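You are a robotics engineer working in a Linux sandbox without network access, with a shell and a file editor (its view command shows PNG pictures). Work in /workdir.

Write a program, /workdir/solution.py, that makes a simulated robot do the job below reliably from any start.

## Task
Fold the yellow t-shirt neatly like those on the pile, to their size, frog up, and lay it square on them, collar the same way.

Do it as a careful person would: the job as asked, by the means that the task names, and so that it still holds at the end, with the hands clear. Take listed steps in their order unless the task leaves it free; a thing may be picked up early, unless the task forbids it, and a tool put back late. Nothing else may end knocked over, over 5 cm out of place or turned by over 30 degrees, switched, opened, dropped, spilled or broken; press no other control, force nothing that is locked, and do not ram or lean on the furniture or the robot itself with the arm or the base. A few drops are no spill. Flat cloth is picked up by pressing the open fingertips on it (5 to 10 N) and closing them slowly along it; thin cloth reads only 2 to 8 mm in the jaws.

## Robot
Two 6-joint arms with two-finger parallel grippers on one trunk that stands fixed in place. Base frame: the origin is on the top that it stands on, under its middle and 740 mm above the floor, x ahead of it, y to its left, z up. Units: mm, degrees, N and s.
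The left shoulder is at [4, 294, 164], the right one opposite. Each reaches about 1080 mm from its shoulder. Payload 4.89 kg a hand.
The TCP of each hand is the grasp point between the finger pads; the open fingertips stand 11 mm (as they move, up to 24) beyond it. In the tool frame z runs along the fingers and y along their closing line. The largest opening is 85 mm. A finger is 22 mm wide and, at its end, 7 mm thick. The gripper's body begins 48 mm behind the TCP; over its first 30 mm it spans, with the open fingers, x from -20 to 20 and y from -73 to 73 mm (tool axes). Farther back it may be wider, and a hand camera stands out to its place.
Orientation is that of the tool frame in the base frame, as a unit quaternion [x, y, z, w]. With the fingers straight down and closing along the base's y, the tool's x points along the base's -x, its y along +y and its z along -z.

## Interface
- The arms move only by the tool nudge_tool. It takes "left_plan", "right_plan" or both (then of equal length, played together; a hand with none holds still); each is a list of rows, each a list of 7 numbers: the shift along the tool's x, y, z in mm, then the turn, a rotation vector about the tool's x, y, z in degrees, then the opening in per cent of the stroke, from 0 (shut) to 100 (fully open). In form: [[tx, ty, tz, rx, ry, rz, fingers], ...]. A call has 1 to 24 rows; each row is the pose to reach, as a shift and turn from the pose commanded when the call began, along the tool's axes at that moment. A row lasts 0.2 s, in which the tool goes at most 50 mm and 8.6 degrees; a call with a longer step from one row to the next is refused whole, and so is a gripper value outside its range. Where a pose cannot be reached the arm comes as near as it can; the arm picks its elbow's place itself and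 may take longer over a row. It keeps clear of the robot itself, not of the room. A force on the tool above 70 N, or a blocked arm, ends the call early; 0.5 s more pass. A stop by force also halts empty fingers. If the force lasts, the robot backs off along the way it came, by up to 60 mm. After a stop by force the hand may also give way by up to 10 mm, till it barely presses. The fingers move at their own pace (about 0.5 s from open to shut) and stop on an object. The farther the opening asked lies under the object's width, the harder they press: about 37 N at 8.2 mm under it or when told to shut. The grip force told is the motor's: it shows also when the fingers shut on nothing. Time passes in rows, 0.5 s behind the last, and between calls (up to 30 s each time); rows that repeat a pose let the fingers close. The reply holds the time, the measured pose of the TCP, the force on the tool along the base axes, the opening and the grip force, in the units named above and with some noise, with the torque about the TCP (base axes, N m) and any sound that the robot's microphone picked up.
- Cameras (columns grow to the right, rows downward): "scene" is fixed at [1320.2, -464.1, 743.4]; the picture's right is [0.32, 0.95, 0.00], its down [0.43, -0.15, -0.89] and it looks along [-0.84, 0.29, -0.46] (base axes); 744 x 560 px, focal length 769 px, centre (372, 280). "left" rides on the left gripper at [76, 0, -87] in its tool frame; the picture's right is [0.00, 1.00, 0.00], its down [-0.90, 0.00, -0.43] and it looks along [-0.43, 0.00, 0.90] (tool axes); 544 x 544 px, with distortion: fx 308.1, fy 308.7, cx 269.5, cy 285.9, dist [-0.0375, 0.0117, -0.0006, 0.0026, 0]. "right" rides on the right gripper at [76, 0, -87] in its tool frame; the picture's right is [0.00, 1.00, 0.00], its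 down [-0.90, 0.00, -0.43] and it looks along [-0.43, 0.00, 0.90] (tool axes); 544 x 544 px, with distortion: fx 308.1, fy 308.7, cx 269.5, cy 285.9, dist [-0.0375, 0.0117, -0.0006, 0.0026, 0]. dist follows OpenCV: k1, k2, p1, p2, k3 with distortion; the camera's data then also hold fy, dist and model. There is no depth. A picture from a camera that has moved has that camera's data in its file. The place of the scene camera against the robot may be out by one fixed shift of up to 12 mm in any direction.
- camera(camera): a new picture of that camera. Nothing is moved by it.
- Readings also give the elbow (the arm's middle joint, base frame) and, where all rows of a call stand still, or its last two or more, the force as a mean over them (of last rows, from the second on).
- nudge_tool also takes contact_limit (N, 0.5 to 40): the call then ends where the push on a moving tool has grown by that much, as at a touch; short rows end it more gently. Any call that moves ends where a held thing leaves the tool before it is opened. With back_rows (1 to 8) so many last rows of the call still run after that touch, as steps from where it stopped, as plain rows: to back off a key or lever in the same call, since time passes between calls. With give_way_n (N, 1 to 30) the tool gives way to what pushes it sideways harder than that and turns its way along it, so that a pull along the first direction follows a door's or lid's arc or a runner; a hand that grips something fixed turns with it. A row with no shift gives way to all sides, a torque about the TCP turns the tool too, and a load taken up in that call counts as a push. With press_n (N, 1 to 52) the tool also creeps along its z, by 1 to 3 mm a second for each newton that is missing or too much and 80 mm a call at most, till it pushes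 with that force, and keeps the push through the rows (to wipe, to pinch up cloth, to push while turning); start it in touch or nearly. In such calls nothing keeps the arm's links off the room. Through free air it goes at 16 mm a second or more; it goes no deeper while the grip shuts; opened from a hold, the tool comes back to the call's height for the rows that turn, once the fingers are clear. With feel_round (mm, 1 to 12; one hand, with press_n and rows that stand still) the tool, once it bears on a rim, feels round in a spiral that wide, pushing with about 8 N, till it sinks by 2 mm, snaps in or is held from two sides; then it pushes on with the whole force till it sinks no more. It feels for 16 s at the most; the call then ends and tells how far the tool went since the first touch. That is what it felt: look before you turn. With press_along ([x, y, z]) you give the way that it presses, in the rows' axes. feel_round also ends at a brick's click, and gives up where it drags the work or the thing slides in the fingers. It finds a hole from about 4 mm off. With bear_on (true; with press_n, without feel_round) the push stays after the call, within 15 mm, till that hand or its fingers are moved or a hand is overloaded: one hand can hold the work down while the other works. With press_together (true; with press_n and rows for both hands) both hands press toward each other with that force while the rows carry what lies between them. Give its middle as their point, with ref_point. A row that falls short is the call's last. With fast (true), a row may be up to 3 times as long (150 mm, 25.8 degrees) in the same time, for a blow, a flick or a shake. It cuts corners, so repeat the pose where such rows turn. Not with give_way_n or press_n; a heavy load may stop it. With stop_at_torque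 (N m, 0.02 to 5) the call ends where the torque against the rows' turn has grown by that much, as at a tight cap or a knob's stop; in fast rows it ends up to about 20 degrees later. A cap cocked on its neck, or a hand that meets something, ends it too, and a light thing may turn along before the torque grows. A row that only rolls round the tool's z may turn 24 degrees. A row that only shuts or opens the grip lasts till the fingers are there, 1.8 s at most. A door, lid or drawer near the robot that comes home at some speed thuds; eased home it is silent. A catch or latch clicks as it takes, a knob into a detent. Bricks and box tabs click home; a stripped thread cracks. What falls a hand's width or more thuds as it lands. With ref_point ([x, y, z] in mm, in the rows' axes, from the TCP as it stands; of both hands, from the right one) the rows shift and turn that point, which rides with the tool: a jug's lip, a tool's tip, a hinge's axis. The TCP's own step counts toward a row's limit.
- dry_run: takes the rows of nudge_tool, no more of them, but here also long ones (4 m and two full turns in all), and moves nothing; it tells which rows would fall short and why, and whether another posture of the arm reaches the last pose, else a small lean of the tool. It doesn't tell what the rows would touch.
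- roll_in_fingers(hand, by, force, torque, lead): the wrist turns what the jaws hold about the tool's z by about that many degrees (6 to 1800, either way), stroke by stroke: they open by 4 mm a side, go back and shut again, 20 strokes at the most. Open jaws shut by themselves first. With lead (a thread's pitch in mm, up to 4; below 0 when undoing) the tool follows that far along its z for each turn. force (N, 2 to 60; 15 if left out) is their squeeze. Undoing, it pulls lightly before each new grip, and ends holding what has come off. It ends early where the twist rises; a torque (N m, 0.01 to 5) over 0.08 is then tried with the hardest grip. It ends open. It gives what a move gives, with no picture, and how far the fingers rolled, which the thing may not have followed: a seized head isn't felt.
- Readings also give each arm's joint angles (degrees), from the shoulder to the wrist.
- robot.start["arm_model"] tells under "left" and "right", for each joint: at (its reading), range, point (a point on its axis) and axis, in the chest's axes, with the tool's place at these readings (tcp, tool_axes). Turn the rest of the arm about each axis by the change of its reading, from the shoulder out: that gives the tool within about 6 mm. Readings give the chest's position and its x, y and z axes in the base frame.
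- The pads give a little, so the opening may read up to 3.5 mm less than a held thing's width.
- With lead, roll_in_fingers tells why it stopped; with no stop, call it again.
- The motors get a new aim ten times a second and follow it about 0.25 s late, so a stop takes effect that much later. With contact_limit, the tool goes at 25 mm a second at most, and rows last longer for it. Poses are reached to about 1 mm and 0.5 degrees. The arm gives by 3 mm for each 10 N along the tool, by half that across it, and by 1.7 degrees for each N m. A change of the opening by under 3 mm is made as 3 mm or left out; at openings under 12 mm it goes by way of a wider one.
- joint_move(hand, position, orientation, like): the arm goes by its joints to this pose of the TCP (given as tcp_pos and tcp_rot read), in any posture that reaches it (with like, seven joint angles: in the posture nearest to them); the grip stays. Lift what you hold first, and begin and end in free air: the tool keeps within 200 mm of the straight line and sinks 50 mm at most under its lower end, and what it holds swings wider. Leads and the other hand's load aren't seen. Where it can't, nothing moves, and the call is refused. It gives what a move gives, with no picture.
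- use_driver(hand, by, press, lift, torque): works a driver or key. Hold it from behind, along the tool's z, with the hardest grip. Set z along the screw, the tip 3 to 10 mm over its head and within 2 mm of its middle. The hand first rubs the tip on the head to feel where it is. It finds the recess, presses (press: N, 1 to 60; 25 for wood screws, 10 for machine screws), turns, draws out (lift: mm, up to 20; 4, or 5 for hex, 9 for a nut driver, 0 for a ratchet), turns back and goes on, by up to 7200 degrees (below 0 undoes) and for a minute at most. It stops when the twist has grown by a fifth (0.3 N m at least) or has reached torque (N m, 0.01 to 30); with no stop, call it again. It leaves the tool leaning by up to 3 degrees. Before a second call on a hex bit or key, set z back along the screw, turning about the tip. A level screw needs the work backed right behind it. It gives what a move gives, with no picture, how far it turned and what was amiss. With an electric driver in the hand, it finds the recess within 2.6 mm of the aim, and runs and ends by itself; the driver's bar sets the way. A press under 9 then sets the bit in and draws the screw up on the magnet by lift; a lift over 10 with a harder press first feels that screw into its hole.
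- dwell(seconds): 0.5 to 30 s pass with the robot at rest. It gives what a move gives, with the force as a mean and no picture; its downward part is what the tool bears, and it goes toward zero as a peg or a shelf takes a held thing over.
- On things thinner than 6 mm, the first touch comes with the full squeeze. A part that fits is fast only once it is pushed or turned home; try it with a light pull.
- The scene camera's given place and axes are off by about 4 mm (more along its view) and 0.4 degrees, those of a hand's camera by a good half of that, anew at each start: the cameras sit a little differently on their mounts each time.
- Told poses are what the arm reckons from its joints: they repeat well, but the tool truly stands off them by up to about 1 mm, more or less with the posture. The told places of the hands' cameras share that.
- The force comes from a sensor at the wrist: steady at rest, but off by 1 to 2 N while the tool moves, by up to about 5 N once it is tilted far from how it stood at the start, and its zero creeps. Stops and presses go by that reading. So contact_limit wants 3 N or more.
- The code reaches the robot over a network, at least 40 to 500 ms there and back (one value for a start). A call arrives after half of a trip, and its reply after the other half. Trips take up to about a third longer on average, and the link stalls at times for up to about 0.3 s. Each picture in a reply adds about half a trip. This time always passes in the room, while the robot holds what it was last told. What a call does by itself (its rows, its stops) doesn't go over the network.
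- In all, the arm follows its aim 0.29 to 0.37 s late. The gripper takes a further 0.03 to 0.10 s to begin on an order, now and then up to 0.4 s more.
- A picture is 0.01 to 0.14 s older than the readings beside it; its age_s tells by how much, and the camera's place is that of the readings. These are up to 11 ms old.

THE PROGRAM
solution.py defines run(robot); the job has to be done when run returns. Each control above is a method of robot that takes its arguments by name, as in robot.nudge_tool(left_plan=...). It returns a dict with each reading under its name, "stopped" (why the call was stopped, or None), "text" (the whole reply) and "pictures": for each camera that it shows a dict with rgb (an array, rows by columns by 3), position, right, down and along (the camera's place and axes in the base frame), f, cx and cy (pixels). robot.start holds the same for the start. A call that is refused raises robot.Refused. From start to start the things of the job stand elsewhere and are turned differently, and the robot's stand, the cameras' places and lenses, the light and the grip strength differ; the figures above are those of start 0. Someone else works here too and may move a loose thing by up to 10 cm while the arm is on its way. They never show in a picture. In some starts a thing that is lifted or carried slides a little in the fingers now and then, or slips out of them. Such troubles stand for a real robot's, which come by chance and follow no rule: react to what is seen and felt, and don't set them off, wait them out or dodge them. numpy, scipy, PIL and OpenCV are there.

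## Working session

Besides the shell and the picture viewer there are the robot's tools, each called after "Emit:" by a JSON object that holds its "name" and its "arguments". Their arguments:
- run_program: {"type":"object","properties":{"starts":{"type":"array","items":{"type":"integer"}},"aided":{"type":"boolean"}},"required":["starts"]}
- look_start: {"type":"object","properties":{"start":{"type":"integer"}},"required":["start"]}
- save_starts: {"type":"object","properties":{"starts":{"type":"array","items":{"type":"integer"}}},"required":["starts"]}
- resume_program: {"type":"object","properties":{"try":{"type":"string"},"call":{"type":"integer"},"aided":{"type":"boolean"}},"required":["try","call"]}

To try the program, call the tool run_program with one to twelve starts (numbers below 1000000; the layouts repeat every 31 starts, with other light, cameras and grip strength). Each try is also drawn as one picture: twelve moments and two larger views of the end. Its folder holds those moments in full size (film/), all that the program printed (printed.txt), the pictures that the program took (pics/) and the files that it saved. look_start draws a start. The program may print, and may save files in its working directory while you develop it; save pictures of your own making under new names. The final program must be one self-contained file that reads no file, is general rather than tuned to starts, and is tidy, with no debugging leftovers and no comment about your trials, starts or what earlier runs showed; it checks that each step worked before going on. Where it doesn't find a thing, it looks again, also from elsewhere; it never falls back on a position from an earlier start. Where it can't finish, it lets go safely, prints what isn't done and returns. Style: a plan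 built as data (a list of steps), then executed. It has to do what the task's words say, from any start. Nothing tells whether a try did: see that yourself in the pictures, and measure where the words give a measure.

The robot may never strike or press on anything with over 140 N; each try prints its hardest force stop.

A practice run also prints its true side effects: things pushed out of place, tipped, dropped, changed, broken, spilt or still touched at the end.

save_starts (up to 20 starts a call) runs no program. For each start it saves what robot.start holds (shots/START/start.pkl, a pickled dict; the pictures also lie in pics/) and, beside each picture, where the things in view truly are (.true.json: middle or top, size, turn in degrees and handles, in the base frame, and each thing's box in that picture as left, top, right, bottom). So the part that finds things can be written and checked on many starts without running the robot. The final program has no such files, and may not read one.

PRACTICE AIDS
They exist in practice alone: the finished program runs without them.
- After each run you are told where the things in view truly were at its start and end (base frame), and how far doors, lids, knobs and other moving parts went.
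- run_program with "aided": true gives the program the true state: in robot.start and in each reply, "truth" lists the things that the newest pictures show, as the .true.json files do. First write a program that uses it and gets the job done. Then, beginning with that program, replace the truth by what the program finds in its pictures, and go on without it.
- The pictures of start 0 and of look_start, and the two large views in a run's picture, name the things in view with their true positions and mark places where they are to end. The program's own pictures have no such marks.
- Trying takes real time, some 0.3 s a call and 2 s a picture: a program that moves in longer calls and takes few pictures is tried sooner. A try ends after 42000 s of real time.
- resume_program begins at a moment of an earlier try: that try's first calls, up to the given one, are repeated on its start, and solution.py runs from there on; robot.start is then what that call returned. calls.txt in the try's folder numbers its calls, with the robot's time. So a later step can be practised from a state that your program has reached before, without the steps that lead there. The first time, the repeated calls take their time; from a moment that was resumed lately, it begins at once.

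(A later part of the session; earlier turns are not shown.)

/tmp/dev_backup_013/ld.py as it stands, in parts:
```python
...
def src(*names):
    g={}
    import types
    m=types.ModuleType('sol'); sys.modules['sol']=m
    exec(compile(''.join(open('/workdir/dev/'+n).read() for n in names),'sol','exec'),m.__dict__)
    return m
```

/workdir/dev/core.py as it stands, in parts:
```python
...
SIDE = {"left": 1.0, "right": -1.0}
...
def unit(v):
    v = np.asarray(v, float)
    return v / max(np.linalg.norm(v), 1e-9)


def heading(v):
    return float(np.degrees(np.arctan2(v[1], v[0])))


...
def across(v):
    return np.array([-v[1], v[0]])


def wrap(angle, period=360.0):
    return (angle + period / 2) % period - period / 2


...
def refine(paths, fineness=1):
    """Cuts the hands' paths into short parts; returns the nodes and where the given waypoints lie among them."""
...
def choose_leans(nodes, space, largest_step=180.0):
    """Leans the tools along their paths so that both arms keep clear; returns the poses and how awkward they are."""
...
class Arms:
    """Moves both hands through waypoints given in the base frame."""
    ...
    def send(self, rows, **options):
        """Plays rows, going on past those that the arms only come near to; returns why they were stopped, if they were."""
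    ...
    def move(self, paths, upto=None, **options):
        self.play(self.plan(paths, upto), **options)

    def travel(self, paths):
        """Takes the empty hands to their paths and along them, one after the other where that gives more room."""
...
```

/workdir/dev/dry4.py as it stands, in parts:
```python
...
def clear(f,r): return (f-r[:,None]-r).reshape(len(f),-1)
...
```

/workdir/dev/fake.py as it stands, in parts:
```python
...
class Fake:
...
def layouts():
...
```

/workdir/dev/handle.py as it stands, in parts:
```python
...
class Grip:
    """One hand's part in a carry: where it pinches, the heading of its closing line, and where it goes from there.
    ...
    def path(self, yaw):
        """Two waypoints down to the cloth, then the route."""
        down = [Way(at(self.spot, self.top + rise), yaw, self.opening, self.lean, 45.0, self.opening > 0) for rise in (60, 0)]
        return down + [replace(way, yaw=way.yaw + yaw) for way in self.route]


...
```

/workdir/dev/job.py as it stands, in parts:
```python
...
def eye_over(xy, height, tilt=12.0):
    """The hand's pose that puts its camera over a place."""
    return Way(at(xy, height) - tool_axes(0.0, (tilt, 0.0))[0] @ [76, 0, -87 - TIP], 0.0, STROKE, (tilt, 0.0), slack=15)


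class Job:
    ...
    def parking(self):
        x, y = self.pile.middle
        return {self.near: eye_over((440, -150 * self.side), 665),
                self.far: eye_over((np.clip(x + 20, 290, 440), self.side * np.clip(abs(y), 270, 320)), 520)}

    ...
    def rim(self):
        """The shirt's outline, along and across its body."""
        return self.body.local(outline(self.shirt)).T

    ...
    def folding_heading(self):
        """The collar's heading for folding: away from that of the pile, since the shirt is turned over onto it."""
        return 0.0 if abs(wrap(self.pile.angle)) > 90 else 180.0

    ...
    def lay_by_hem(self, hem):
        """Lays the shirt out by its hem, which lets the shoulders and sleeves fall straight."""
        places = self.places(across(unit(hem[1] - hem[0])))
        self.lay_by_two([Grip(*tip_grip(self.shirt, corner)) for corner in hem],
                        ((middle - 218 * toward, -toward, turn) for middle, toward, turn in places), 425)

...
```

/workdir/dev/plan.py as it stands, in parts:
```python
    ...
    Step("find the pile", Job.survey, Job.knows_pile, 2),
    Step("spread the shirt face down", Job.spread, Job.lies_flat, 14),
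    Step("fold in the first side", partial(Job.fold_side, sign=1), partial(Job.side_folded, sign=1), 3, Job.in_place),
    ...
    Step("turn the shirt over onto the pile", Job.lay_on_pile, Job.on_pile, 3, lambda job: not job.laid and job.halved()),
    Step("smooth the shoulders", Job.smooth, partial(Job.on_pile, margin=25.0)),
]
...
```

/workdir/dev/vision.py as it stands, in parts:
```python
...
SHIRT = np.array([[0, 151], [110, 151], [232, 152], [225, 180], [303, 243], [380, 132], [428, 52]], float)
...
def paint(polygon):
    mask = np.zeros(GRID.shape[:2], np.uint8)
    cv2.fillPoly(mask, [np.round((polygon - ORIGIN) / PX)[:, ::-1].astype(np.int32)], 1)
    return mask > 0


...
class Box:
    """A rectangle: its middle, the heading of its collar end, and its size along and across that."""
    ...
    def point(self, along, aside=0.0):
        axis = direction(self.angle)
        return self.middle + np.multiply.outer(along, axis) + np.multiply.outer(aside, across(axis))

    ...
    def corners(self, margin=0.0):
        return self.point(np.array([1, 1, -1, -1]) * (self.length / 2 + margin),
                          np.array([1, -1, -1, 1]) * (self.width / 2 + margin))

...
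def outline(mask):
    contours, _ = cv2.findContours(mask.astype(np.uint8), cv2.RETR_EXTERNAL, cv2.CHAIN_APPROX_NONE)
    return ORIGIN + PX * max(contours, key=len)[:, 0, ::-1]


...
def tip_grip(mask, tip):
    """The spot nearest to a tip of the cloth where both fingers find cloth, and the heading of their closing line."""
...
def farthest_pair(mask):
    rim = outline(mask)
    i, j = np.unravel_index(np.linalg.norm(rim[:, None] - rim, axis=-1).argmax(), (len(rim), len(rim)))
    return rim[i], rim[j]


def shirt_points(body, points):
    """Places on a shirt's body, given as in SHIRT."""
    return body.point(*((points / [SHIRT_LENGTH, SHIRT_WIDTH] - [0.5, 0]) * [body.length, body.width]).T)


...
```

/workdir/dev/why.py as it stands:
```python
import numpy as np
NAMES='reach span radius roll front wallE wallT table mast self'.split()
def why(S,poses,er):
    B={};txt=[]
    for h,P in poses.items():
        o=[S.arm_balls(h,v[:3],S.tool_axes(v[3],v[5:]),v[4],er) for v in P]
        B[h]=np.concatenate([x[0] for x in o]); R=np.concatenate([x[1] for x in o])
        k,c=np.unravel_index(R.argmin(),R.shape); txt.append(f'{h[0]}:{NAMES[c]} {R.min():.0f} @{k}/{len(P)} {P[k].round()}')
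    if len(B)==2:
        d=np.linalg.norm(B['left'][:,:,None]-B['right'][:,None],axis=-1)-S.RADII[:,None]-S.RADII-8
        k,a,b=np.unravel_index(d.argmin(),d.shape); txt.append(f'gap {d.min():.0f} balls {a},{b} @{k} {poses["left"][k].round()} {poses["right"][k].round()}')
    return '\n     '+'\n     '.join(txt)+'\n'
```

```bash
cd /workdir/dev; python3 - <<'E'
s=open('job.py').read()
a="for middle, toward, turn in places), 425)"; assert s.count(a)==1
s=s.replace(a,"for middle, toward, turn in places), 425, 255)"); open('job.py','w').write(s)
s=open('plan.py').read()
s=s.replace("margin=25.0","margin=22.0").replace("Job.lies_flat, 14","Job.lies_flat, 9"); open('plan.py','w').write(s)
E
cat > t.py <<'E'
import sys; sys.path.insert(0,'/workdir/dev')
from fake import *
from why import why
np.set_printoptions(precision=0,suppress=True,linewidth=250)
S=src("core.py","vision.py","handle.py","job.py")
out=[]; V_='-v' in sys.argv; args=[a for a in sys.argv[1:] if a.isdigit()]
S.note=lambda *a: out.append(' '.join(map(str,a)))
def play(self,plan,**o):
    rows,room,c=plan
    if room<0: out.append('ROOM %.0f %s %s'%(room,o,{h:r[-1,:4] for h,r in rows.items()})+(why(S,rows,self.space) if V_ else ''))
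    if '-l' in sys.argv: out.append('\n   '+' '.join(f'{h[0]}{r[-1]}' for h,r in rows.items()))
    e=self.send(rows,**o)
    if e: out.append('STOP '+e)
S.Arms.play=play
oa=S.assign
def assign(*a):
    r=oa(*a); out.append('r%.0f'%r[0])
    if r[0]<0 and V_:
        out.append(why(S,S.choose_leans(S.refine(r[2])[0],a[3])[0],a[3]))
    return r
S.assign=assign
class V: pass
for n,(p,sh,edge) in layouts().items():
    if p is None or (args and str(n) not in args): continue
    out.clear(); f=Fake(n); j=S.Job(f); t0=time.time()
    j.arms.move({h:[S.eye_over((400,240*S.SIDE[h]),560)] for h in S.HANDS})
    j.pile=S.Box(np.array(p[:2],float),p[2],214,182); j.side=np.sign(p[1]); j.edge=edge; j.arms.space.side[j.near]+=70
    if j.side<0: j.arms.space.front=788
    def park(name): j.arms.travel({h:[w] for h,w in j.parking().items()}); out.append('| '+name)
    pf=j.place_for; last=[]
    def place(*a):
        r=pf(*a); last[:]=r[0],S.heading(r[1]); return r
    j.place_for=place
    full=lambda b: S.paint(S.shirt_points(b,np.r_[S.SHIRT,S.SHIRT[::-1]*[1,-1]]))
    def T(f,*a):
        try: f(*a)
        except S.Setback as e: out.append('SETBACK '+str(e))
    park('one'); j.shirt=S.paint(np.array(sh['corners'])[:,:2]); rim=S.outline(j.shirt)
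    T(j.lay_by_one,S.Grip(*S.tip_grip(j.shirt,rim[np.linalg.norm(rim-sh['own_corners'][3][:2],axis=1).argmin()])))
    park('ends'); b=S.Box(last[0],last[1],0,0); j.shirt=S.paint(b.point(np.array([-195,-100,215,-100]),np.array([0,80,0,-80])))
    T(j.lay_by_ends,S.farthest_pair(j.shirt))
    def pose():
        a,b=[j.arms.pose[h].tip[:2] for h in S.HANDS]; m=(a+b)/2; t=S.across(S.unit(a-b))
        return m,t*np.sign(t@(np.array([370,-j.side*80])-m))
    b=S.Box(last[0],last[1],330,302); hem=lambda b:[b.point(-b.length/2,151),b.point(-b.length/2,-151)]
    short=lambda b:S.paint(b.point(np.array([-165,100,135,175,175,135,100,-165]),np.array([151,151,230,230,-230,-230,-151,-151])))
    j.shirt=short(b); up=(n%2==1)!=('-u' in sys.argv); late='-late' in sys.argv
    for k in range(5):
        j.shows_print=lambda h:up
        if (up and not(late and k==0)) or ('-top' in sys.argv and k and done and not topped):
            park('top'); T(j.lay_by_top,hem(b)); m,t=pose(); up=False; topped=True
            L=330 if b.length<400 else 365
            b=S.Box(m+t*(L-b.length/2),S.heading(-t),b.length,302); j.shirt=short(b) if b.length<400 else full(b); out.append('->%.0f'%b.angle)
            continue
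        if not k: topped=False
        park('hem'); T(j.lay_by_hem,hem(b)); m,t=pose(); b=S.Box(m+t*228,S.heading(t),428,302); j.shirt=full(b); out.append('->%.0f'%b.angle)
        done=abs(S.wrap(b.angle-j.folding_heading()))<45
        if done and not up and (topped or '-top' not in sys.argv): break
    park('SIDES %s %.0f'%(b.middle,b.angle))
    j.body=b; j.shirt=full(b); T(j.fold_side,1); park(''); T(j.fold_side,-1); park('half')
    j.shirt=S.paint(S.Box(b.middle,b.angle,420,180).corners()); T(j.fold_half); park('pile')
    j.shirt=S.paint(S.Box(b.point(92.),b.angle,240,180).corners()); j.arms.width=lambda h:6.
    T(j.lay_on_pile); park('smooth'); L=[S.Box(j.pile.point(-20.),j.pile.angle,214,182),None]; j.laid_print=lambda:L.pop(0); j.look=lambda:None
    T(j.smooth); park('off'); j.shirt=None; T(j.spread); park('')
    print(n,np.array(p),edge,'t=%.0f'%(f.o['t']),' '.join(o for o in out if not o.startswith(('span','strip','packet','take','face','place','hem sides','MOVE','lags'))),flush=True)
E
(python3 t.py $(seq 0 15) > /tmp/t1.txt 2>&1 & python3 t.py $(seq 16 30) > /tmp/t2.txt 2>&1; wait); cat /tmp/t1.txt /tmp/t2.txt
```

```text
0 [307 285 214] 643 t=149 | one r10 | ends r8 | hem r15 ->0 | SIDES [420. -10.] 0 r9 |  r15 | half r10 | pile r10 | smooth r16 r16 | off r10 | 
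Traceback (most recent call last):
  File "/workdir/dev/t.py", line 64, in <module>
    T(j.smooth); park('off'); j.shirt=None; T(j.spread); park('')
                                            ~^^^^^^^^^^
  File "/workdir/dev/t.py", line 36, in T
    try: f(*a)
         ~^^^^
  File "sol", line 971, in spread
  File "sol", line 949, in next_move
  File "sol", line 482, in outline
AttributeError: 'NoneType' object has no attribute 'astype'
16 [ 216. -214.  -23.] 700 t=172 | one r10 | ends r10 | hem r8 ->-90 | hem r10 ->-175 | SIDES [435.  40.] -175 r9 |  r9 | half r11 | pile r1 ROOM -3 {} {'left': array([ 318., -186.,  122., -113.]), 'right': array([ 268., -308.,  122.,   67.])} | smooth r10 r10 | off r10 | 
18 [415. 320. 193.] 643 t=147 | one r10 | ends r11 | hem r14 ->0 | SIDES [410. -30.] 0 r9 |  r15 | half r10 | pile r11 | smooth r13 r13 | off r10 | 
19 [380. 233. 160.] 643 t=161 | one r10 | ends r13 | top r13 ->0 | hem r13 ->0 | SIDES [410. -90.] 0 r14 |  r9 | half r10 | pile r13 | smooth r13 r13 | off r10 | 
20 [268. 255. 196.] 545 t=155 | one r10 | ends r9 | hem r10 ->-5 | SIDES [320. -50.] -5 r8 |  r4 | half r11 | pile r1 | smooth r7 r7 | off r10 | 
21 [ 286 -324  -31] 700 t=175 | one r10 | ends r11 | top r9 ->-90 | hem r9 ->-180 | SIDES [415.  39.] -180 r9 |  r9 | half r10 | pile r-1 ROOM -7 {} {'left': array([ 391., -310.,  122., -121.]), 'right': array([ 324., -424.,  122.,   59.])} | smooth r-1 r51 r10 | off r10 ROOM -1 {} {'left': array([410., 260.,  80., -90.]), 'right': array([ 400., -420.,  260.,    0.])} | 
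22 [ 323 -313  -31] 700 t=173 | one r10 | ends r11 | hem r11 ->-90 | hem r10 ->-180 | SIDES [420.  70.] -180 r9 |  r15 | half r12 | pile r9 | smooth r-1 r51 r13 | off r10 | 
Traceback (most recent call last):
  File "sol", line 300, in call
  File "/workdir/dev/fake.py", line 17, in nudge_tool
    if d.max()>50 or a.max()>8.6: raise Refused(f'step {d.max():.1f} {a.max():.1f}')
                                  ^^^^^^^^^^^^^^^^^^^^^^^^^^^^^^^^^^^^^^^^^^^^^^^^^^
fake.Refused: step 42.1 8.6

During handling of the above exception, another exception occurred:

Traceback (most recent call last):
  File "/workdir/dev/t.py", line 63, in <module>
    T(j.lay_on_pile); park('smooth'); L=[S.Box(j.pile.point(-20.),j.pile.angle,214,182),None]; j.laid_print=lambda:L.pop(0); j.look=lambda:None
                      ~~~~^^^^^^^^^^
  File "/workdir/dev/t.py", line 29, in park
    def park(name): j.arms.travel({h:[w] for h,w in j.parking().items()}); out.append('| '+name)
                    ~~~~~~~~~~~~~^^^^^^^^^^^^^^^^^^^^^^^^^^^^^^^^^^^^^^^^
  File "sol", line 357, in travel
  File "/workdir/dev/t.py", line 12, in play
    e=self.send(rows,**o)
  File "sol", line 323, in send
  File "sol", line 304, in call
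AttributeError: 'Fake' object has no attribute 'dwell'
```

```bash
cd /workdir; ls; cat mk.sh; wc -l dev/*.py; cat dev/core.py
```

```text
dev
mk.sh
montage.py
pics
runs
shots
solution.py
start0
view
#!/bin/bash
cd /workdir/dev; cat "$@" > ../solution.py
    21 dev/body.py
   360 dev/core.py
    29 dev/devwrap.py
    25 dev/dry.py
    35 dev/dry2.py
    34 dev/dry3.py
    24 dev/dry4.py
    20 dev/dry5.py
    15 dev/e1.py
    32 dev/e2.py
    42 dev/e3.py
    28 dev/e4.py
    49 dev/e5.py
    35 dev/fake.py
   115 dev/handle.py
   409 dev/job.py
   275 dev/job8.py
     1 dev/keys.py
    19 dev/kin.py
     9 dev/ld.py
    65 dev/lib0.py
     7 dev/main.py
    19 dev/onpile.py
    63 dev/plan.py
    33 dev/r1.py
    29 dev/r2.py
     7 dev/r3.py
    33 dev/rx.py
    44 dev/seq.py
    21 dev/show.py
    13 dev/smoke.py
    20 dev/steps.py
    65 dev/t.py
    15 dev/vis0.py
   238 dev/vision.py
    12 dev/why.py
     9 dev/zoom.py
  2270 total
import itertools
import re
from dataclasses import dataclass, replace
from functools import partial
from typing import Callable

import cv2
import numpy as np
from scipy import ndimage, optimize
from scipy.spatial.transform import Rotation

HANDS = ("left", "right")
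SIDE = {"left": 1.0, "right": -1.0}
DOWN = np.diag([-1.0, 1.0, -1.0])
UP = np.array([0.0, 0.0, 1.0])
TIP = 24.0            # shut fingertips beyond the TCP
STROKE = 85.0
FINGER = 7.0          # a fingertip's thickness
OPENING = 32.0        # a pinch starts from this opening
WALL = 550.0          # the hands stay over their own table, and so do the elbows where a wall stands
LOW = 310.0           # what stands on a table ahead may be this high
ROW_MM, ROW_DEG, CALL_ROWS = 48.0, 8.0, 18


class Setback(Exception):
    """A move did not go as planned."""


# ---------------------------------------------------------------- geometry

def unit(v):
    v = np.asarray(v, float)
    return v / max(np.linalg.norm(v), 1e-9)


def heading(v):
    return float(np.degrees(np.arctan2(v[1], v[0])))


def direction(angle):
    return np.array([np.cos(np.radians(angle)), np.sin(np.radians(angle))])


def across(v):
    return np.array([-v[1], v[0]])


def wrap(angle, period=360.0):
    return (angle + period / 2) % period - period / 2


def at(xy, z):
    return np.array([xy[0], xy[1], z], float)


def tool_axes(yaw, lean):
    """Tool frames for a yaw and for leans (degrees that the wrist leans along x and y)."""
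    lean = np.atleast_2d(lean)
    tilt = Rotation.from_rotvec(np.c_[-lean[:, 1], lean[:, 0], np.zeros(len(lean))], degrees=True)
    return (tilt * Rotation.from_euler("z", yaw, degrees=True)).as_matrix() @ DOWN


def tcp_offset(axes, opening):
    """From the place between the fingertips, at the height of their lowest corner, to the TCP."""
    dip = 11 * np.abs(axes[..., 2, 0]) + (opening / 2 + FINGER) * np.abs(axes[..., 2, 1])
    return np.multiply.outer(dip, UP) - TIP * axes[..., 2]


def yaw_and_lean(axes):
    back = -axes[:, 2]
    lean = unit(back[:2]) * np.degrees(np.arccos(np.clip(back[2], -1, 1)))
    level = DOWN @ tool_axes(0.0, lean)[0].T @ axes
    return heading(-level[:2, 0]), lean


# ---------------------------------------------------------------- arm model

TOOL_BALLS = np.array([[0, 0, -185, 48], [0, 0, -130, 52], [0, 0, -75, 40], [0, 42, -50, 24],
                       [0, -42, -50, 24], [82, 0, -110, 30], [-38, 0, -85, 24], [0, 0, -260, 50]], float)
RADII = np.r_[92, 88, 58, 62, 72, 76, 66, 50, 52, 60, 56, 48, TOOL_BALLS[:, 3], 16, 16]
ELBOW, WRIST = 6, 9
MAST = np.array([[25, 0, 65, 47]] + [[-0.24 * z + 12, 0, z, 22] for z in range(130, 900, 50)], float)


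@dataclass
class Space:
    """How far each elbow may go to its side, and how far ahead the arms may go low down."""
    side: dict
    front: float = 2000.0


def gaps(a, radii_a, b, radii_b):
    """Least gap between two sets of balls, for each pose of the first."""
    apart = np.linalg.norm(a[:, :, None] - b, axis=-1)
    return (apart - radii_a[:, None] - radii_b).min(axis=(1, 2))


def arm_balls(hand, tip, axes, opening, space):
    """Balls that cover the arm in these tool poses, and its room (mm) to each of its limits."""
    s = SIDE[hand]
    base = np.array([60.0, 420.0 * s, 164.0])
    z = axes[:, :, 2]
    tcp = tip - TIP * z
    hub = tcp - 242 * z - base
    radius = np.hypot(hub[:, 0], hub[:, 1])
    turn = np.arctan2(hub[:, 1], hub[:, 0]) + s * np.arcsin(134 / np.maximum(radius, 135))
    out = np.c_[np.cos(turn), np.sin(turn), np.zeros(len(turn))]
    inward = -s * np.cross(UP, out)
    link = -s * np.cross(z, inward)
    link /= np.linalg.norm(link, axis=1, keepdims=True)
    wrist = hub - 100 * link
    far, high = (wrist * out).sum(1), wrist[:, 2]
    span = np.hypot(far, high)
    bend = np.arccos(np.clip((span ** 2 - 425 ** 2 - 392 ** 2) / (2 * 425 * 392), -1, 1))
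    rise = np.arctan2(far, high) - np.arctan2(392 * np.sin(bend), 425 + 392 * np.cos(bend))
    roll = np.degrees(np.arctan2((np.cross(link, -axes[:, :, 0]) * z).sum(1), -(link * axes[:, :, 0]).sum(1)))
    upper = 425 * (np.sin(rise)[:, None] * out + np.cos(rise)[:, None] * UP)
    elbow = upper + 7 * inward
    knuckle = wrist - 127 * inward
    links = [0 * upper - 100 * UP] + [138 * inward + upper * t for t in np.linspace(0, 1, 5)]
    links += [elbow + (knuckle - elbow) * t for t in np.linspace(0, 1, 4)] + [wrist, hub]
    tool = np.r_[TOOL_BALLS[:, :3], [[0, sign * (opening / 2 + FINGER), 0] for sign in (1, -1)]]
    balls = np.concatenate([np.stack(links, 1) + base, tcp[:, None] + tool @ axes.transpose(0, 2, 1)], 1)
    wide = np.abs(balls[:, :, 1])
    room = np.stack([
        805 - span, span - 168, radius - 178, 3 * (168 - np.abs(roll)),
        np.maximum(space.front - balls[:, :, 0] - RADII, balls[:, :, 2] - RADII - LOW).min(1),
        space.side[hand] - 72 - wide[:, [ELBOW, WRIST]].max(1),
        (WALL - wide[:, WRIST + 1:] - RADII[WRIST + 1:]).min(1),
        (balls[:, WRIST:-2, 2] - RADII[WRIST:-2]).min(1) + 10,
        gaps(balls[:, 1:], RADII[1:], MAST[:, :3], MAST[:, 3]) - 5,
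        gaps(balls[:, WRIST + 1:], RADII[WRIST + 1:], balls[:, None, :4], RADII[:4]) - 8], 1)
    return balls, room


def crowding(room, comfort=12.0):
    return (np.maximum(comfort - room, 0) ** 2).sum(-1)


# ---------------------------------------------------------------- motion

@dataclass
class Way:
    """A waypoint of one hand: fingertip place, yaw, opening (mm), lean, and how far the lean may differ."""
    tip: np.ndarray
    yaw: float
    opening: float
    lean: tuple = (0.0, 0.0)
    slack: float = 60.0
    level: bool = False       # keep both fingertips at one height
    speed: float = ROW_MM

    def vector(self):
        return np.r_[self.tip, self.yaw, self.opening, self.lean]

    def leans(self):
        if self.level:
            return self.lean + np.arange(-(self.slack // 5), self.slack // 5 + 1)[:, None] * 5 * direction(self.yaw)
        steps = np.arange(-(self.slack // 9), self.slack // 9 + 1) * 9
        grid = np.stack(np.meshgrid(steps, steps), -1).reshape(-1, 2)
        grid = self.lean + grid[np.hypot(*grid.T) <= self.slack]
        return grid[np.hypot(*grid.T) <= max(55, np.hypot(*self.lean) + 1)]


def refine(paths, fineness=1):
    """Cuts the hands' paths into short parts; returns the nodes and where the given waypoints lie among them."""
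    nodes = {hand: [path[0]] for hand, path in paths.items()}
    marks = [0]
    for k in range(1, len(paths["left"])):
        steps = [np.abs(path[k].vector() - path[k - 1].vector()) for path in paths.values()]
        parts = fineness * (1 + int(max(max(np.linalg.norm(step[:3]) / 90, step[3] / 28) for step in steps)))
        for hand, path in paths.items():
            a, b = path[k - 1], path[k]
            for t in np.arange(1, parts) / parts:
                v = a.vector() + t * (b.vector() - a.vector())
                free = 60.0 if v[2] > 110 and max(a.slack, b.slack) > 0 else max(a.slack, b.slack)
                nodes[hand].append(Way(v[:3], v[3], v[4], v[5:], free, speed=b.speed))
            nodes[hand].append(b)
        marks.append(marks[-1] + parts)
    return nodes, marks


def gap_between(balls, others):
    return gaps(balls[:, 1:], RADII[1:], others[..., 1:, :], RADII[1:]) - 8


def room_along(poses, space):
    """For each of a run of poses of both hands, the arms' room to each of their limits."""
    (left, left_room), (right, right_room) = (
        arm_balls(hand, poses[hand][:, :3], np.concatenate([tool_axes(v[3], v[5:]) for v in poses[hand]]),
                  poses[hand][-1, 4], space) for hand in HANDS)
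    return np.c_[left_room, right_room, gap_between(left, right[:, None])]


def choose_leans(nodes, space, largest_step=180.0):
    """Leans the tools along their paths so that both arms keep clear; returns the poses and how awkward they are."""
    options = {}
    for hand, ways in nodes.items():
        options[hand] = []
        for way in ways:
            leans = way.leans()
            balls, room = arm_balls(hand, way.tip, tool_axes(way.yaw, leans), way.opening, space)
            options[hand].append((leans, balls, crowding(room) + 0.05 * ((leans - way.lean) ** 2).sum(1)))
    chosen, costs = {}, {}
    for hand, other in (HANDS, HANDS[::-1]) * 2:
        total, links = np.zeros(1), []
        for k, (leans, balls, cost) in enumerate(options[hand]):
            if other in chosen:
                cost = cost + crowding(gap_between(balls, options[other][k][1][chosen[other][k]])[:, None])
            change = np.linalg.norm(options[hand][max(k - 1, 0)][0][:, None] - leans, axis=-1)
            step = total[:, None] + 0.1 * change ** 2 + 100 * np.maximum(change - largest_step, 0) ** 2
            links.append(step.argmin(0))
            total = step.min(0) + cost
        picks, costs[hand] = [int(total.argmin())], total.min()
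        for link in links[:0:-1]:
            picks.append(int(link[picks[-1]]))
        chosen[hand] = picks[::-1]
    poses = {hand: np.array([replace(way, lean=option[0][i]).vector()
                             for way, option, i in zip(nodes[hand], options[hand], chosen[hand])]) for hand in HANDS}
    return poses, sum(costs.values())


class Arms:
    """Moves both hands through waypoints given in the base frame."""

    def __init__(self, robot):
        self.robot = robot
        self.reading = robot.start
        self.space = Space(dict.fromkeys(HANDS, WALL))
        self.pose = {}
        for hand in HANDS:
            self.pose[hand] = Way(np.zeros(3), 0.0, 0.0 if self.reading[hand + "_finger_force"] > 5 else self.width(hand))
            self.follow(hand, True)

    def width(self, hand):
        return float(self.reading[hand + "_gripper_width"])

    def force(self, hand):
        return np.array(self.reading[hand + "_force"])

    def holds(self, hand):
        return self.width(hand) > 0.8

    def follow(self, hand, turned):
        """Brings the commanded pose, which the rows count from, in line with the reading."""
        way = self.pose[hand]
        axes = Rotation.from_quat(self.reading[hand + "_tcp_rot"]).as_matrix()
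        yaw, lean = yaw_and_lean(axes)
        if turned or max(abs(wrap(yaw - way.yaw)), *np.abs(lean - way.lean)) > 2:
            way = replace(way, yaw=way.yaw + wrap(yaw - way.yaw), lean=lean)
        axes = tool_axes(way.yaw, way.lean)[0]
        push = -self.force(hand) @ axes[:, 2]
        tcp = np.array(self.reading[hand + "_tcp_pos"]) + axes[:, 2] * (0.3 * push if push > 3 else 0)
        self.pose[hand] = replace(way, tip=tcp - tcp_offset(axes, way.opening))

    def here(self, hand):
        return replace(self.pose[hand], slack=0.0, level=False, speed=ROW_MM)

    def plan(self, paths, upto=None, fineness=1):
        """Rows (pose vectors) for each hand up to a waypoint, the arms' least room, and how awkward the paths are."""
        count = len(next(iter(paths.values())))
        full = {hand: [self.here(hand)] + list(paths.get(hand, [self.here(hand)] * count)) for hand in HANDS}
        nodes, marks = refine(full, fineness)
        poses, cost = choose_leans(nodes, self.space, 180.0 if fineness == 1 else 14.0)
        effort = np.zeros(marks[-1])
        for hand in paths:
            change = np.diff(poses[hand], axis=0)
            turn = np.linalg.norm(change[:, [3, 5, 6]], axis=1)
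            shift = np.linalg.norm(change[:, :3], axis=1) + 0.8 * np.hypot(*change[:, 5:].T)
            effort = np.maximum.reduce([effort, turn / (ROW_DEG - 0.5), np.abs(change[:, 4]) / 40,
                                        shift / [way.speed for way in nodes[hand][1:]]])
        clock = np.r_[0, np.cumsum(effort + 1e-3)]
        times = np.concatenate([[0]] + [np.linspace(clock[a], clock[b], int(clock[b] - clock[a]) + 2)[1:]
                                        for a, b in zip(marks, marks[1:][:upto])])
        rows = {hand: np.stack([np.interp(times, clock, column) for column in poses[hand].T], 1) for hand in HANDS}
        room = room_along(rows, self.space)
        # a tight start does not count as long as it gets no tighter
        room = np.where(room > room[0] - 3, np.maximum(room, 5), room).min()
        plan = {hand: rows[hand][1:] for hand in paths}, room, cost / fineness + 10 * len(times) + 10 * min(room, 0) ** 2
        if room < -6 and fineness == 1:
            return max(plan, self.plan(paths, upto, 3), key=lambda option: option[1])
        return plan

    def relative(self, hand, poses):
        """Pose vectors as rows that count from the hand's commanded pose."""
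        way = self.pose[hand]
        start = tool_axes(way.yaw, way.lean)[0]
        axes = np.concatenate([tool_axes(v[3], v[5:]) for v in poses])
        shifts = (poses[:, :3] + tcp_offset(axes, poses[:, 4]) - way.tip - tcp_offset(start, way.opening)) @ start
        turns = Rotation.from_matrix(start.T @ axes).as_rotvec(degrees=True)
        return np.c_[shifts, turns, np.clip(poses[:, 4] / STROKE * 100, 0, 100)].round(3)

    def call(self, rows, **options):
        """Plays rows in one call; returns why it was stopped, if it was, and how many of the rows were played."""
        plans = {hand: self.relative(hand, poses) for hand, poses in rows.items()}
        leads = int(max(max(np.linalg.norm(plan[0, :3]) / 49.5, np.linalg.norm(plan[0, 3:6]) / 8.5) for plan in plans.values()))
        shares = np.c_[np.outer(np.arange(1, leads + 1) / (leads + 1), np.ones(6)), np.ones(leads)]
        played = len(next(iter(rows.values())))
        try:
            self.reading = self.robot.nudge_tool(
                **{hand + "_plan": np.r_[shares * plan[0], plan].tolist() for hand, plan in plans.items()}, **options)
            stopped = self.reading["stopped"]
        except self.robot.Refused as refusal:
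            self.reading = self.robot.dwell(seconds=0.5)
            stopped = str(refusal)
        short = re.search(r"out of reach.*?row (\d+)", self.reading["text"])
        if short:
            played = int(np.clip(int(short[1]) - leads, 1, played))
        for hand, poses in rows.items():
            v = poses[played - 1]
            shut = stopped and self.width(hand) < 15
            self.pose[hand] = Way(v[:3], v[3], 0.0 if shut else v[4], v[5:])
            self.follow(hand, bool(stopped or short))
            if not stopped and not options and np.linalg.norm(self.pose[hand].tip - v[:3]) > 40:
                stopped = "the %s hand fell short" % hand
        return stopped, played

    def send(self, rows, **options):
        """Plays rows, going on past those that the arms only come near to; returns why they were stopped, if they were."""
        left, stopped = np.arange(len(next(iter(rows.values())))), None
        while len(left) and not stopped:
            part = np.array_split(left, -(-len(left) // CALL_ROWS))[0]
            stopped, played = self.call({hand: poses[part] for hand, poses in rows.items()}, **options)
            left = left[played:]
        return stopped

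    def pinch(self, hands, force, waits=3, quick=False):
        """Presses the open fingers on the cloth and shuts them in place."""
        rows = {}
        for hand in hands:
            way = self.pose[hand]
            axes = tool_axes(way.yaw, way.lean)[0]
            shut = replace(way, tip=way.tip + (not quick) * (tcp_offset(axes, way.opening) - tcp_offset(axes, 0.0)), opening=0.0)
            rows[hand] = np.array([way.vector()] * waits + [shut.vector()])
        self.send(rows, press_n=force)

    def play(self, plan, **options):
        rows, room, _ = plan
        if room < -15:
            raise Setback("the arms have no room for a move")
        stopped = self.send(rows, **options)
        if stopped and not ("contact_limit" in options and "as was asked" in stopped):
            raise Setback(stopped)

    def move(self, paths, upto=None, **options):
        self.play(self.plan(paths, upto), **options)

    def travel(self, paths):
        """Takes the empty hands to their paths and along them, one after the other where that gives more room."""
        plans = [self.plan(paths)]
        if plans[0][1] < 5:
            for first, second in (HANDS, HANDS[::-1]):
                waiting = replace(self.here(second), slack=45.0 if self.pose[second].tip[2] > 60 else 0.0)
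                plans.append(self.plan({first: paths[first][:1] + paths[first], second: [waiting] + paths[second]}))
            home = {hand: [Way(np.array([430.0, 290 * SIDE[hand], 300.0]), 0.0, self.pose[hand].opening)] for hand in HANDS}
            plans.append(self.plan({hand: home[hand] + paths[hand] for hand in HANDS}))
        self.play(min(plans, key=lambda plan: plan[2]))

    def picture(self, camera):
        return self.robot.camera(camera=camera)["pictures"][camera]
```

```bash
cd /workdir; cat dev/vision.py
```

```text
# ---------------------------------------------------------------- vision

SHIRT_LENGTH, SHIRT_WIDTH = 428.0, 302.0
FOLDED_LENGTH, FOLDED_WIDTH = 214.0, 182.0
FROG_BELOW_MIDDLE, FROG_SLANT = 46.0, 1.5
PILE_HEIGHT = 42.0
# half the outline of the spread shirt, up from the hem and out from the middle
SHIRT = np.array([[0, 151], [110, 151], [232, 152], [225, 180], [303, 243], [380, 132], [428, 52]], float)
PX = 2.0
ORIGIN = np.array([-20.0, -540.0])
GRID = ORIGIN + PX * np.stack(np.meshgrid(np.arange(410), np.arange(540), indexing="ij"), -1)


def sample(image, points, outside=0.0):
    return ndimage.map_coordinates(image.astype(float), np.moveaxis((points - ORIGIN) / PX, -1, 0),
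                                   order=1, cval=outside)


def paint(polygon):
    mask = np.zeros(GRID.shape[:2], np.uint8)
    cv2.fillPoly(mask, [np.round((polygon - ORIGIN) / PX)[:, ::-1].astype(np.int32)], 1)
    return mask > 0


def grow(mask, mm):
    return cv2.distanceTransform((~mask).astype(np.uint8), cv2.DIST_L2, 5) <= mm / PX


def pieces(mask, least):
    """The connected parts of a mask that cover at least so many square millimetres, largest first."""
    labels, _ = ndimage.label(mask)
    areas = np.bincount(labels.ravel())[1:] * PX ** 2
    return [labels == i + 1 for i in np.argsort(-areas) if areas[i] >= least]


class TopView:
    """A hand camera's picture laid out on a level plane, with the colours taken relative to the table's."""

    def __init__(self, picture, height):
        self.picture, self.eye, self.height = picture, np.array(picture["position"], float), height
        rgb, self.seen = self.pixels(GRID)
        middle = rgb[self.seen & (np.abs(GRID[..., 0] - 330) < 200) & (np.abs(GRID[..., 1]) < 480)]
        blueness = middle[:, 2] / middle.sum(1)
        self.colour = rgb / np.median(middle[blueness > np.percentile(blueness, 85) - 0.04], axis=0)
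        red, green, blue = cv2.GaussianBlur(self.colour, (0, 0), 0.7).transpose(2, 0, 1)
        yellow = (blue < 0.7 * green) & (green > 0.76 * red) & (green - blue > 0.14)
        self.frog = self.seen & (green > 1.2 * red) & (green > 1.25 * blue) & (green > 0.3)
        self.water = self.seen & (green > 1.25 * red) & (blue > 1.2 * red) & (green > 0.4) & grow(yellow, 25)
        cloth = self.seen & (yellow | self.frog | self.water | grow(self.frog, 30) & (green > 1.2 * red)) & (GRID[..., 0] > 10) & (np.abs(GRID[..., 1]) < 530)
        self.cloth = ndimage.binary_fill_holes(ndimage.binary_closing(ndimage.binary_opening(cloth), iterations=2))

    def pixels(self, points):
        """The colours at a grid of places on the plane, and which of them the picture shows."""
        camera = self.picture
        rays = np.dstack([points, np.full(points.shape[:2], self.height)]) - self.eye
        depth = np.maximum(rays @ camera["along"], 1.0)
        u, v = rays @ camera["right"] / depth, rays @ camera["down"] / depth
        k1, k2, p1, p2, k3 = camera.get("dist", np.zeros(5))
        r = np.minimum(u * u + v * v, 2)
        gain = 1 + r * (k1 + r * (k2 + r * k3))
        column = camera["f"] * (u * gain + 2 * p1 * u * v + p2 * (r + 2 * u * u)) + camera["cx"]
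        row = camera.get("fy", camera["f"]) * (v * gain + p1 * (r + 2 * v * v) + 2 * p2 * u * v) + camera["cy"]
        image = np.asarray(camera["rgb"], np.float32)
        fingers = (v > 0.55) | (v > 0.125) & (np.abs(u) > 0.3) & (np.abs(u) < 0.3 + 1.6 * v)
        seen = (r < 2) & (row > 1) & (column > 1) & (column < image.shape[1] - 2) & ~fingers
        return cv2.remap(image, column.astype(np.float32), row.astype(np.float32), cv2.INTER_LINEAR) + 1, seen

    def shifted(self, points, height):
        """Where points that stand at another height show in this view."""
        return self.eye[:2] + (points - self.eye[:2]) * (self.eye[2] - self.height) / (self.eye[2] - height)

    def shows_all_of(self, mask):
        return bool(self.seen[grow(mask, 5)].all())

    def add(self, other):
        """Fills in from another view what this one does not show."""
        for name in ("cloth", "frog", "water", "seen"):
            setattr(self, name, getattr(self, name) | getattr(other, name) & ~ndimage.binary_erosion(self.seen, iterations=3))

    def far_edge(self):
        """How far ahead the bare table reaches."""
        bare = self.seen & ~grow(self.cloth, 25) & (np.abs(GRID[..., 1]) < 440)
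        shade = np.log(cv2.GaussianBlur(self.colour, (0, 0), 1.0) + 0.02)
        step = np.abs(shade[6:] - shade[:-6]).max(-1) > 0.13
        both = bare[6:] & bare[:-6]
        edge = ((step & both).sum(1) > 0.65 * both.sum(1)) & (both.sum(1) > 25) & (GRID[3:-3, 0, 0] > 420)
        return float(GRID[3:-3, 0, 0][edge][0]) + 5 if edge.any() else float(GRID[bare][:, 0].max())

    def shows_floor_beyond(self, edge):
        beyond = self.seen & (GRID[..., 0] > edge + 20) & (np.abs(GRID[..., 1]) < 300)
        return beyond.any() and np.median(self.colour[beyond]) < 0.8


@dataclass
class Box:
    """A rectangle: its middle, the heading of its collar end, and its size along and across that."""
    middle: np.ndarray
    angle: float
    length: float
    width: float

    def point(self, along, aside=0.0):
        axis = direction(self.angle)
        return self.middle + np.multiply.outer(along, axis) + np.multiply.outer(aside, across(axis))

    def local(self, points):
        axis = direction(self.angle)
        return (points - self.middle) @ np.stack([axis, across(axis)], 1)

    def corners(self, margin=0.0):
        return self.point(np.array([1, 1, -1, -1]) * (self.length / 2 + margin),
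                          np.array([1, -1, -1, 1]) * (self.width / 2 + margin))

    def distance(self, points):
        over = np.abs(self.local(points)) - [self.length / 2, self.width / 2]
        return np.linalg.norm(np.maximum(over, 0), axis=-1) + np.minimum(over.max(-1), 0)


def outline(mask):
    contours, _ = cv2.findContours(mask.astype(np.uint8), cv2.RETR_EXTERNAL, cv2.CHAIN_APPROX_NONE)
    return ORIGIN + PX * max(contours, key=len)[:, 0, ::-1]


def depth_map(mask):
    """How far each place lies inside a mask (mm; below zero outside)."""
    return PX * (ndimage.distance_transform_edt(mask) - ndimage.distance_transform_edt(~mask))


def find_prints(view):
    """For each whole frog on its water, the folded shirt that it would belong to, and how much of its rim shows there."""
    found = []
    for frog in pieces(ndimage.binary_opening(view.frog, iterations=2), 3500):
        waters = [water for water in pieces(view.water & grow(frog, 26), 600) if (water & grow(frog, 6)).any()]
        if waters and view.shows_all_of(frog | waters[0]):
            middle = GRID[frog].mean(0)
            angle = heading(middle - GRID[waters[0]].mean(0)) - FROG_SLANT
            box = Box(middle + FROG_BELOW_MIDDLE * direction(angle), angle, FOLDED_LENGTH, FOLDED_WIDTH)
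            corners = box.corners()
            rim = corners + np.linspace(0, 1, 12)[:, None, None] * (np.roll(corners, 1, 0) - corners)
            found.append((box, (np.abs(sample(depth_map(view.cloth), rim)) < 12).mean()))
    return found


def find_pile(picture):
    prints = [entry for entry in find_prints(TopView(picture, PILE_HEIGHT)) if entry[1] > 0.5]
    return max(prints, key=lambda entry: entry[1])[0] if prints else None


def footing(inside, spots, closing):
    """How far inside the cloth both open fingers stand."""
    half = (OPENING + FINGER) / 2 * direction(closing).T
    return np.minimum(sample(inside, spots + half), sample(inside, spots - half))


def tip_grip(mask, tip):
    """The spot nearest to a tip of the cloth where both fingers find cloth, and the heading of their closing line."""
    points = GRID[mask]
    pointing = heading(tip - points[np.linalg.norm(points - tip, axis=1) < 60].mean(0))
    depth, shift, turn = (part.ravel() for part in np.meshgrid(np.arange(16, 60, 2), np.arange(-12, 13, 2), [90, 65, 115, 0]))
    spots = tip - np.outer(depth, direction(pointing)) + np.outer(shift, direction(pointing + 90))
    lacking = np.maximum(4.5 - footing(depth_map(mask), spots, pointing + turn), 0)
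    best = (np.hypot(depth, shift) + np.abs(turn - 90) / 8 + 10 * lacking).argmin()
    return spots[best], pointing + turn[best]


def first_footing(mask, outside, inward, least):
    """The first place on the way in from outside that lies at least so far inside the cloth."""
    places = outside + np.outer(np.arange(0, 200), inward)
    return places[np.minimum(sample(depth_map(mask), places), least).argmax()]


def stitching(view, edge):
    """How clearly a dark line runs along a piece of the outline, a hem's width inside it."""
    dips = []
    for part in np.array_split(edge[8:-8], 7):
        along = np.linalg.svd(part - part.mean(0))[2][0]
        along *= np.sign(along @ (part[-1] - part[0]))
        strip = part.mean(0) + np.arange(-18, 19)[:, None, None] * along + np.arange(0, 24)[:, None] * across(along)
        shade = np.log(view.pixels(strip)[0][..., :2].mean(axis=(0, 2)))
        dips.append((np.minimum(shade[:-8], shade[8:]) - shade[4:-4])[4:].max())
    return float(np.median(dips))


def find_hem(view, mask):
    """The two ends of a straight, stitched edge of a hem's length; the cloth lies to the left of their line."""
    rim = outline(mask)
    count = len(rim)
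    back, ahead = (np.roll(rim, k, 0) - rim for k in (10, -10))
    bend = wrap(np.degrees(np.arctan2(ahead[:, 1], ahead[:, 0]) - np.arctan2(-back[:, 1], -back[:, 0])))
    corners = np.flatnonzero((bend > 40) & (bend + np.arange(count) * 1e-6 == ndimage.maximum_filter1d(
        bend + np.arange(count) * 1e-6, 21, mode="wrap")))
    found = []
    for i, j in itertools.permutations(corners, 2):
        edge, chord = np.roll(rim, -i, 0)[:(j - i) % count + 1], rim[j] - rim[i]
        if 255 < np.linalg.norm(chord) < 330 and np.abs((edge - rim[i]) @ across(unit(chord))).max() < 22:
            found.append((stitching(view, edge), rim[i], rim[j]))
    found = sorted((entry for entry in found if entry[0] > 0.04), key=lambda entry: -entry[0])
    return found[0][1:] if found else None


def farthest_pair(mask):
    rim = outline(mask)
    i, j = np.unravel_index(np.linalg.norm(rim[:, None] - rim, axis=-1).argmax(), (len(rim), len(rim)))
    return rim[i], rim[j]


def shirt_points(body, points):
    """Places on a shirt's body, given as in SHIRT."""
    return body.point(*((points / [SHIRT_LENGTH, SHIRT_WIDTH] - [0.5, 0]) * [body.length, body.width]).T)


def find_body(mask):
    """The shirt's body where its hem and both sides show, and how far its shoulders are off their places."""
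    rim, inside = outline(mask), depth_map(mask)
    steps = np.linspace(0, 1, 12)[:, None]
    lines = [a + steps * np.subtract(b, a) for a, b in (((0, 10), (0, 120)), ((30, 151), (190, 151)), ((385, 124), (422, 62)))]
    hem, sides, shoulders = (np.r_[line, line * [1, -1]] for line in lines)

    def misfit(numbers, points):
        return sample(inside, shirt_points(Box(numbers[:2], *numbers[2:]), points), -30)

    guesses = []
    for angle in range(0, 360, 4):
        a, b = (rim[(rim @ direction(angle + turn)).argmax()] for turn in (135, -135))
        width, axis = np.linalg.norm(a - b), across(unit(b - a))
        if 230 < width < 330:
            guesses.append(np.r_[(a + b + axis * SHIRT_LENGTH) / 2, heading(axis), SHIRT_LENGTH, max(width, 280)])
    if not guesses:
        return None, np.inf
    probes = np.r_[hem, sides, shoulders]
    guess = min(guesses, key=lambda numbers: np.minimum(np.abs(misfit(numbers, probes)), 25).mean())
    fit = optimize.least_squares(lambda numbers: np.r_[misfit(numbers, probes), (numbers[3] - SHIRT_LENGTH) / 4],
                                 guess, loss="soft_l1", f_scale=3.0, max_nfev=40).x
    if np.abs(misfit(fit, np.r_[hem, sides])).mean() > 7 or fit[3] < 270 or not 265 < fit[4] < 335:
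        return None, np.inf
    return Box(fit[:2], *fit[2:]), np.abs(misfit(fit, shoulders)).reshape(2, -1).mean(1).max()
```

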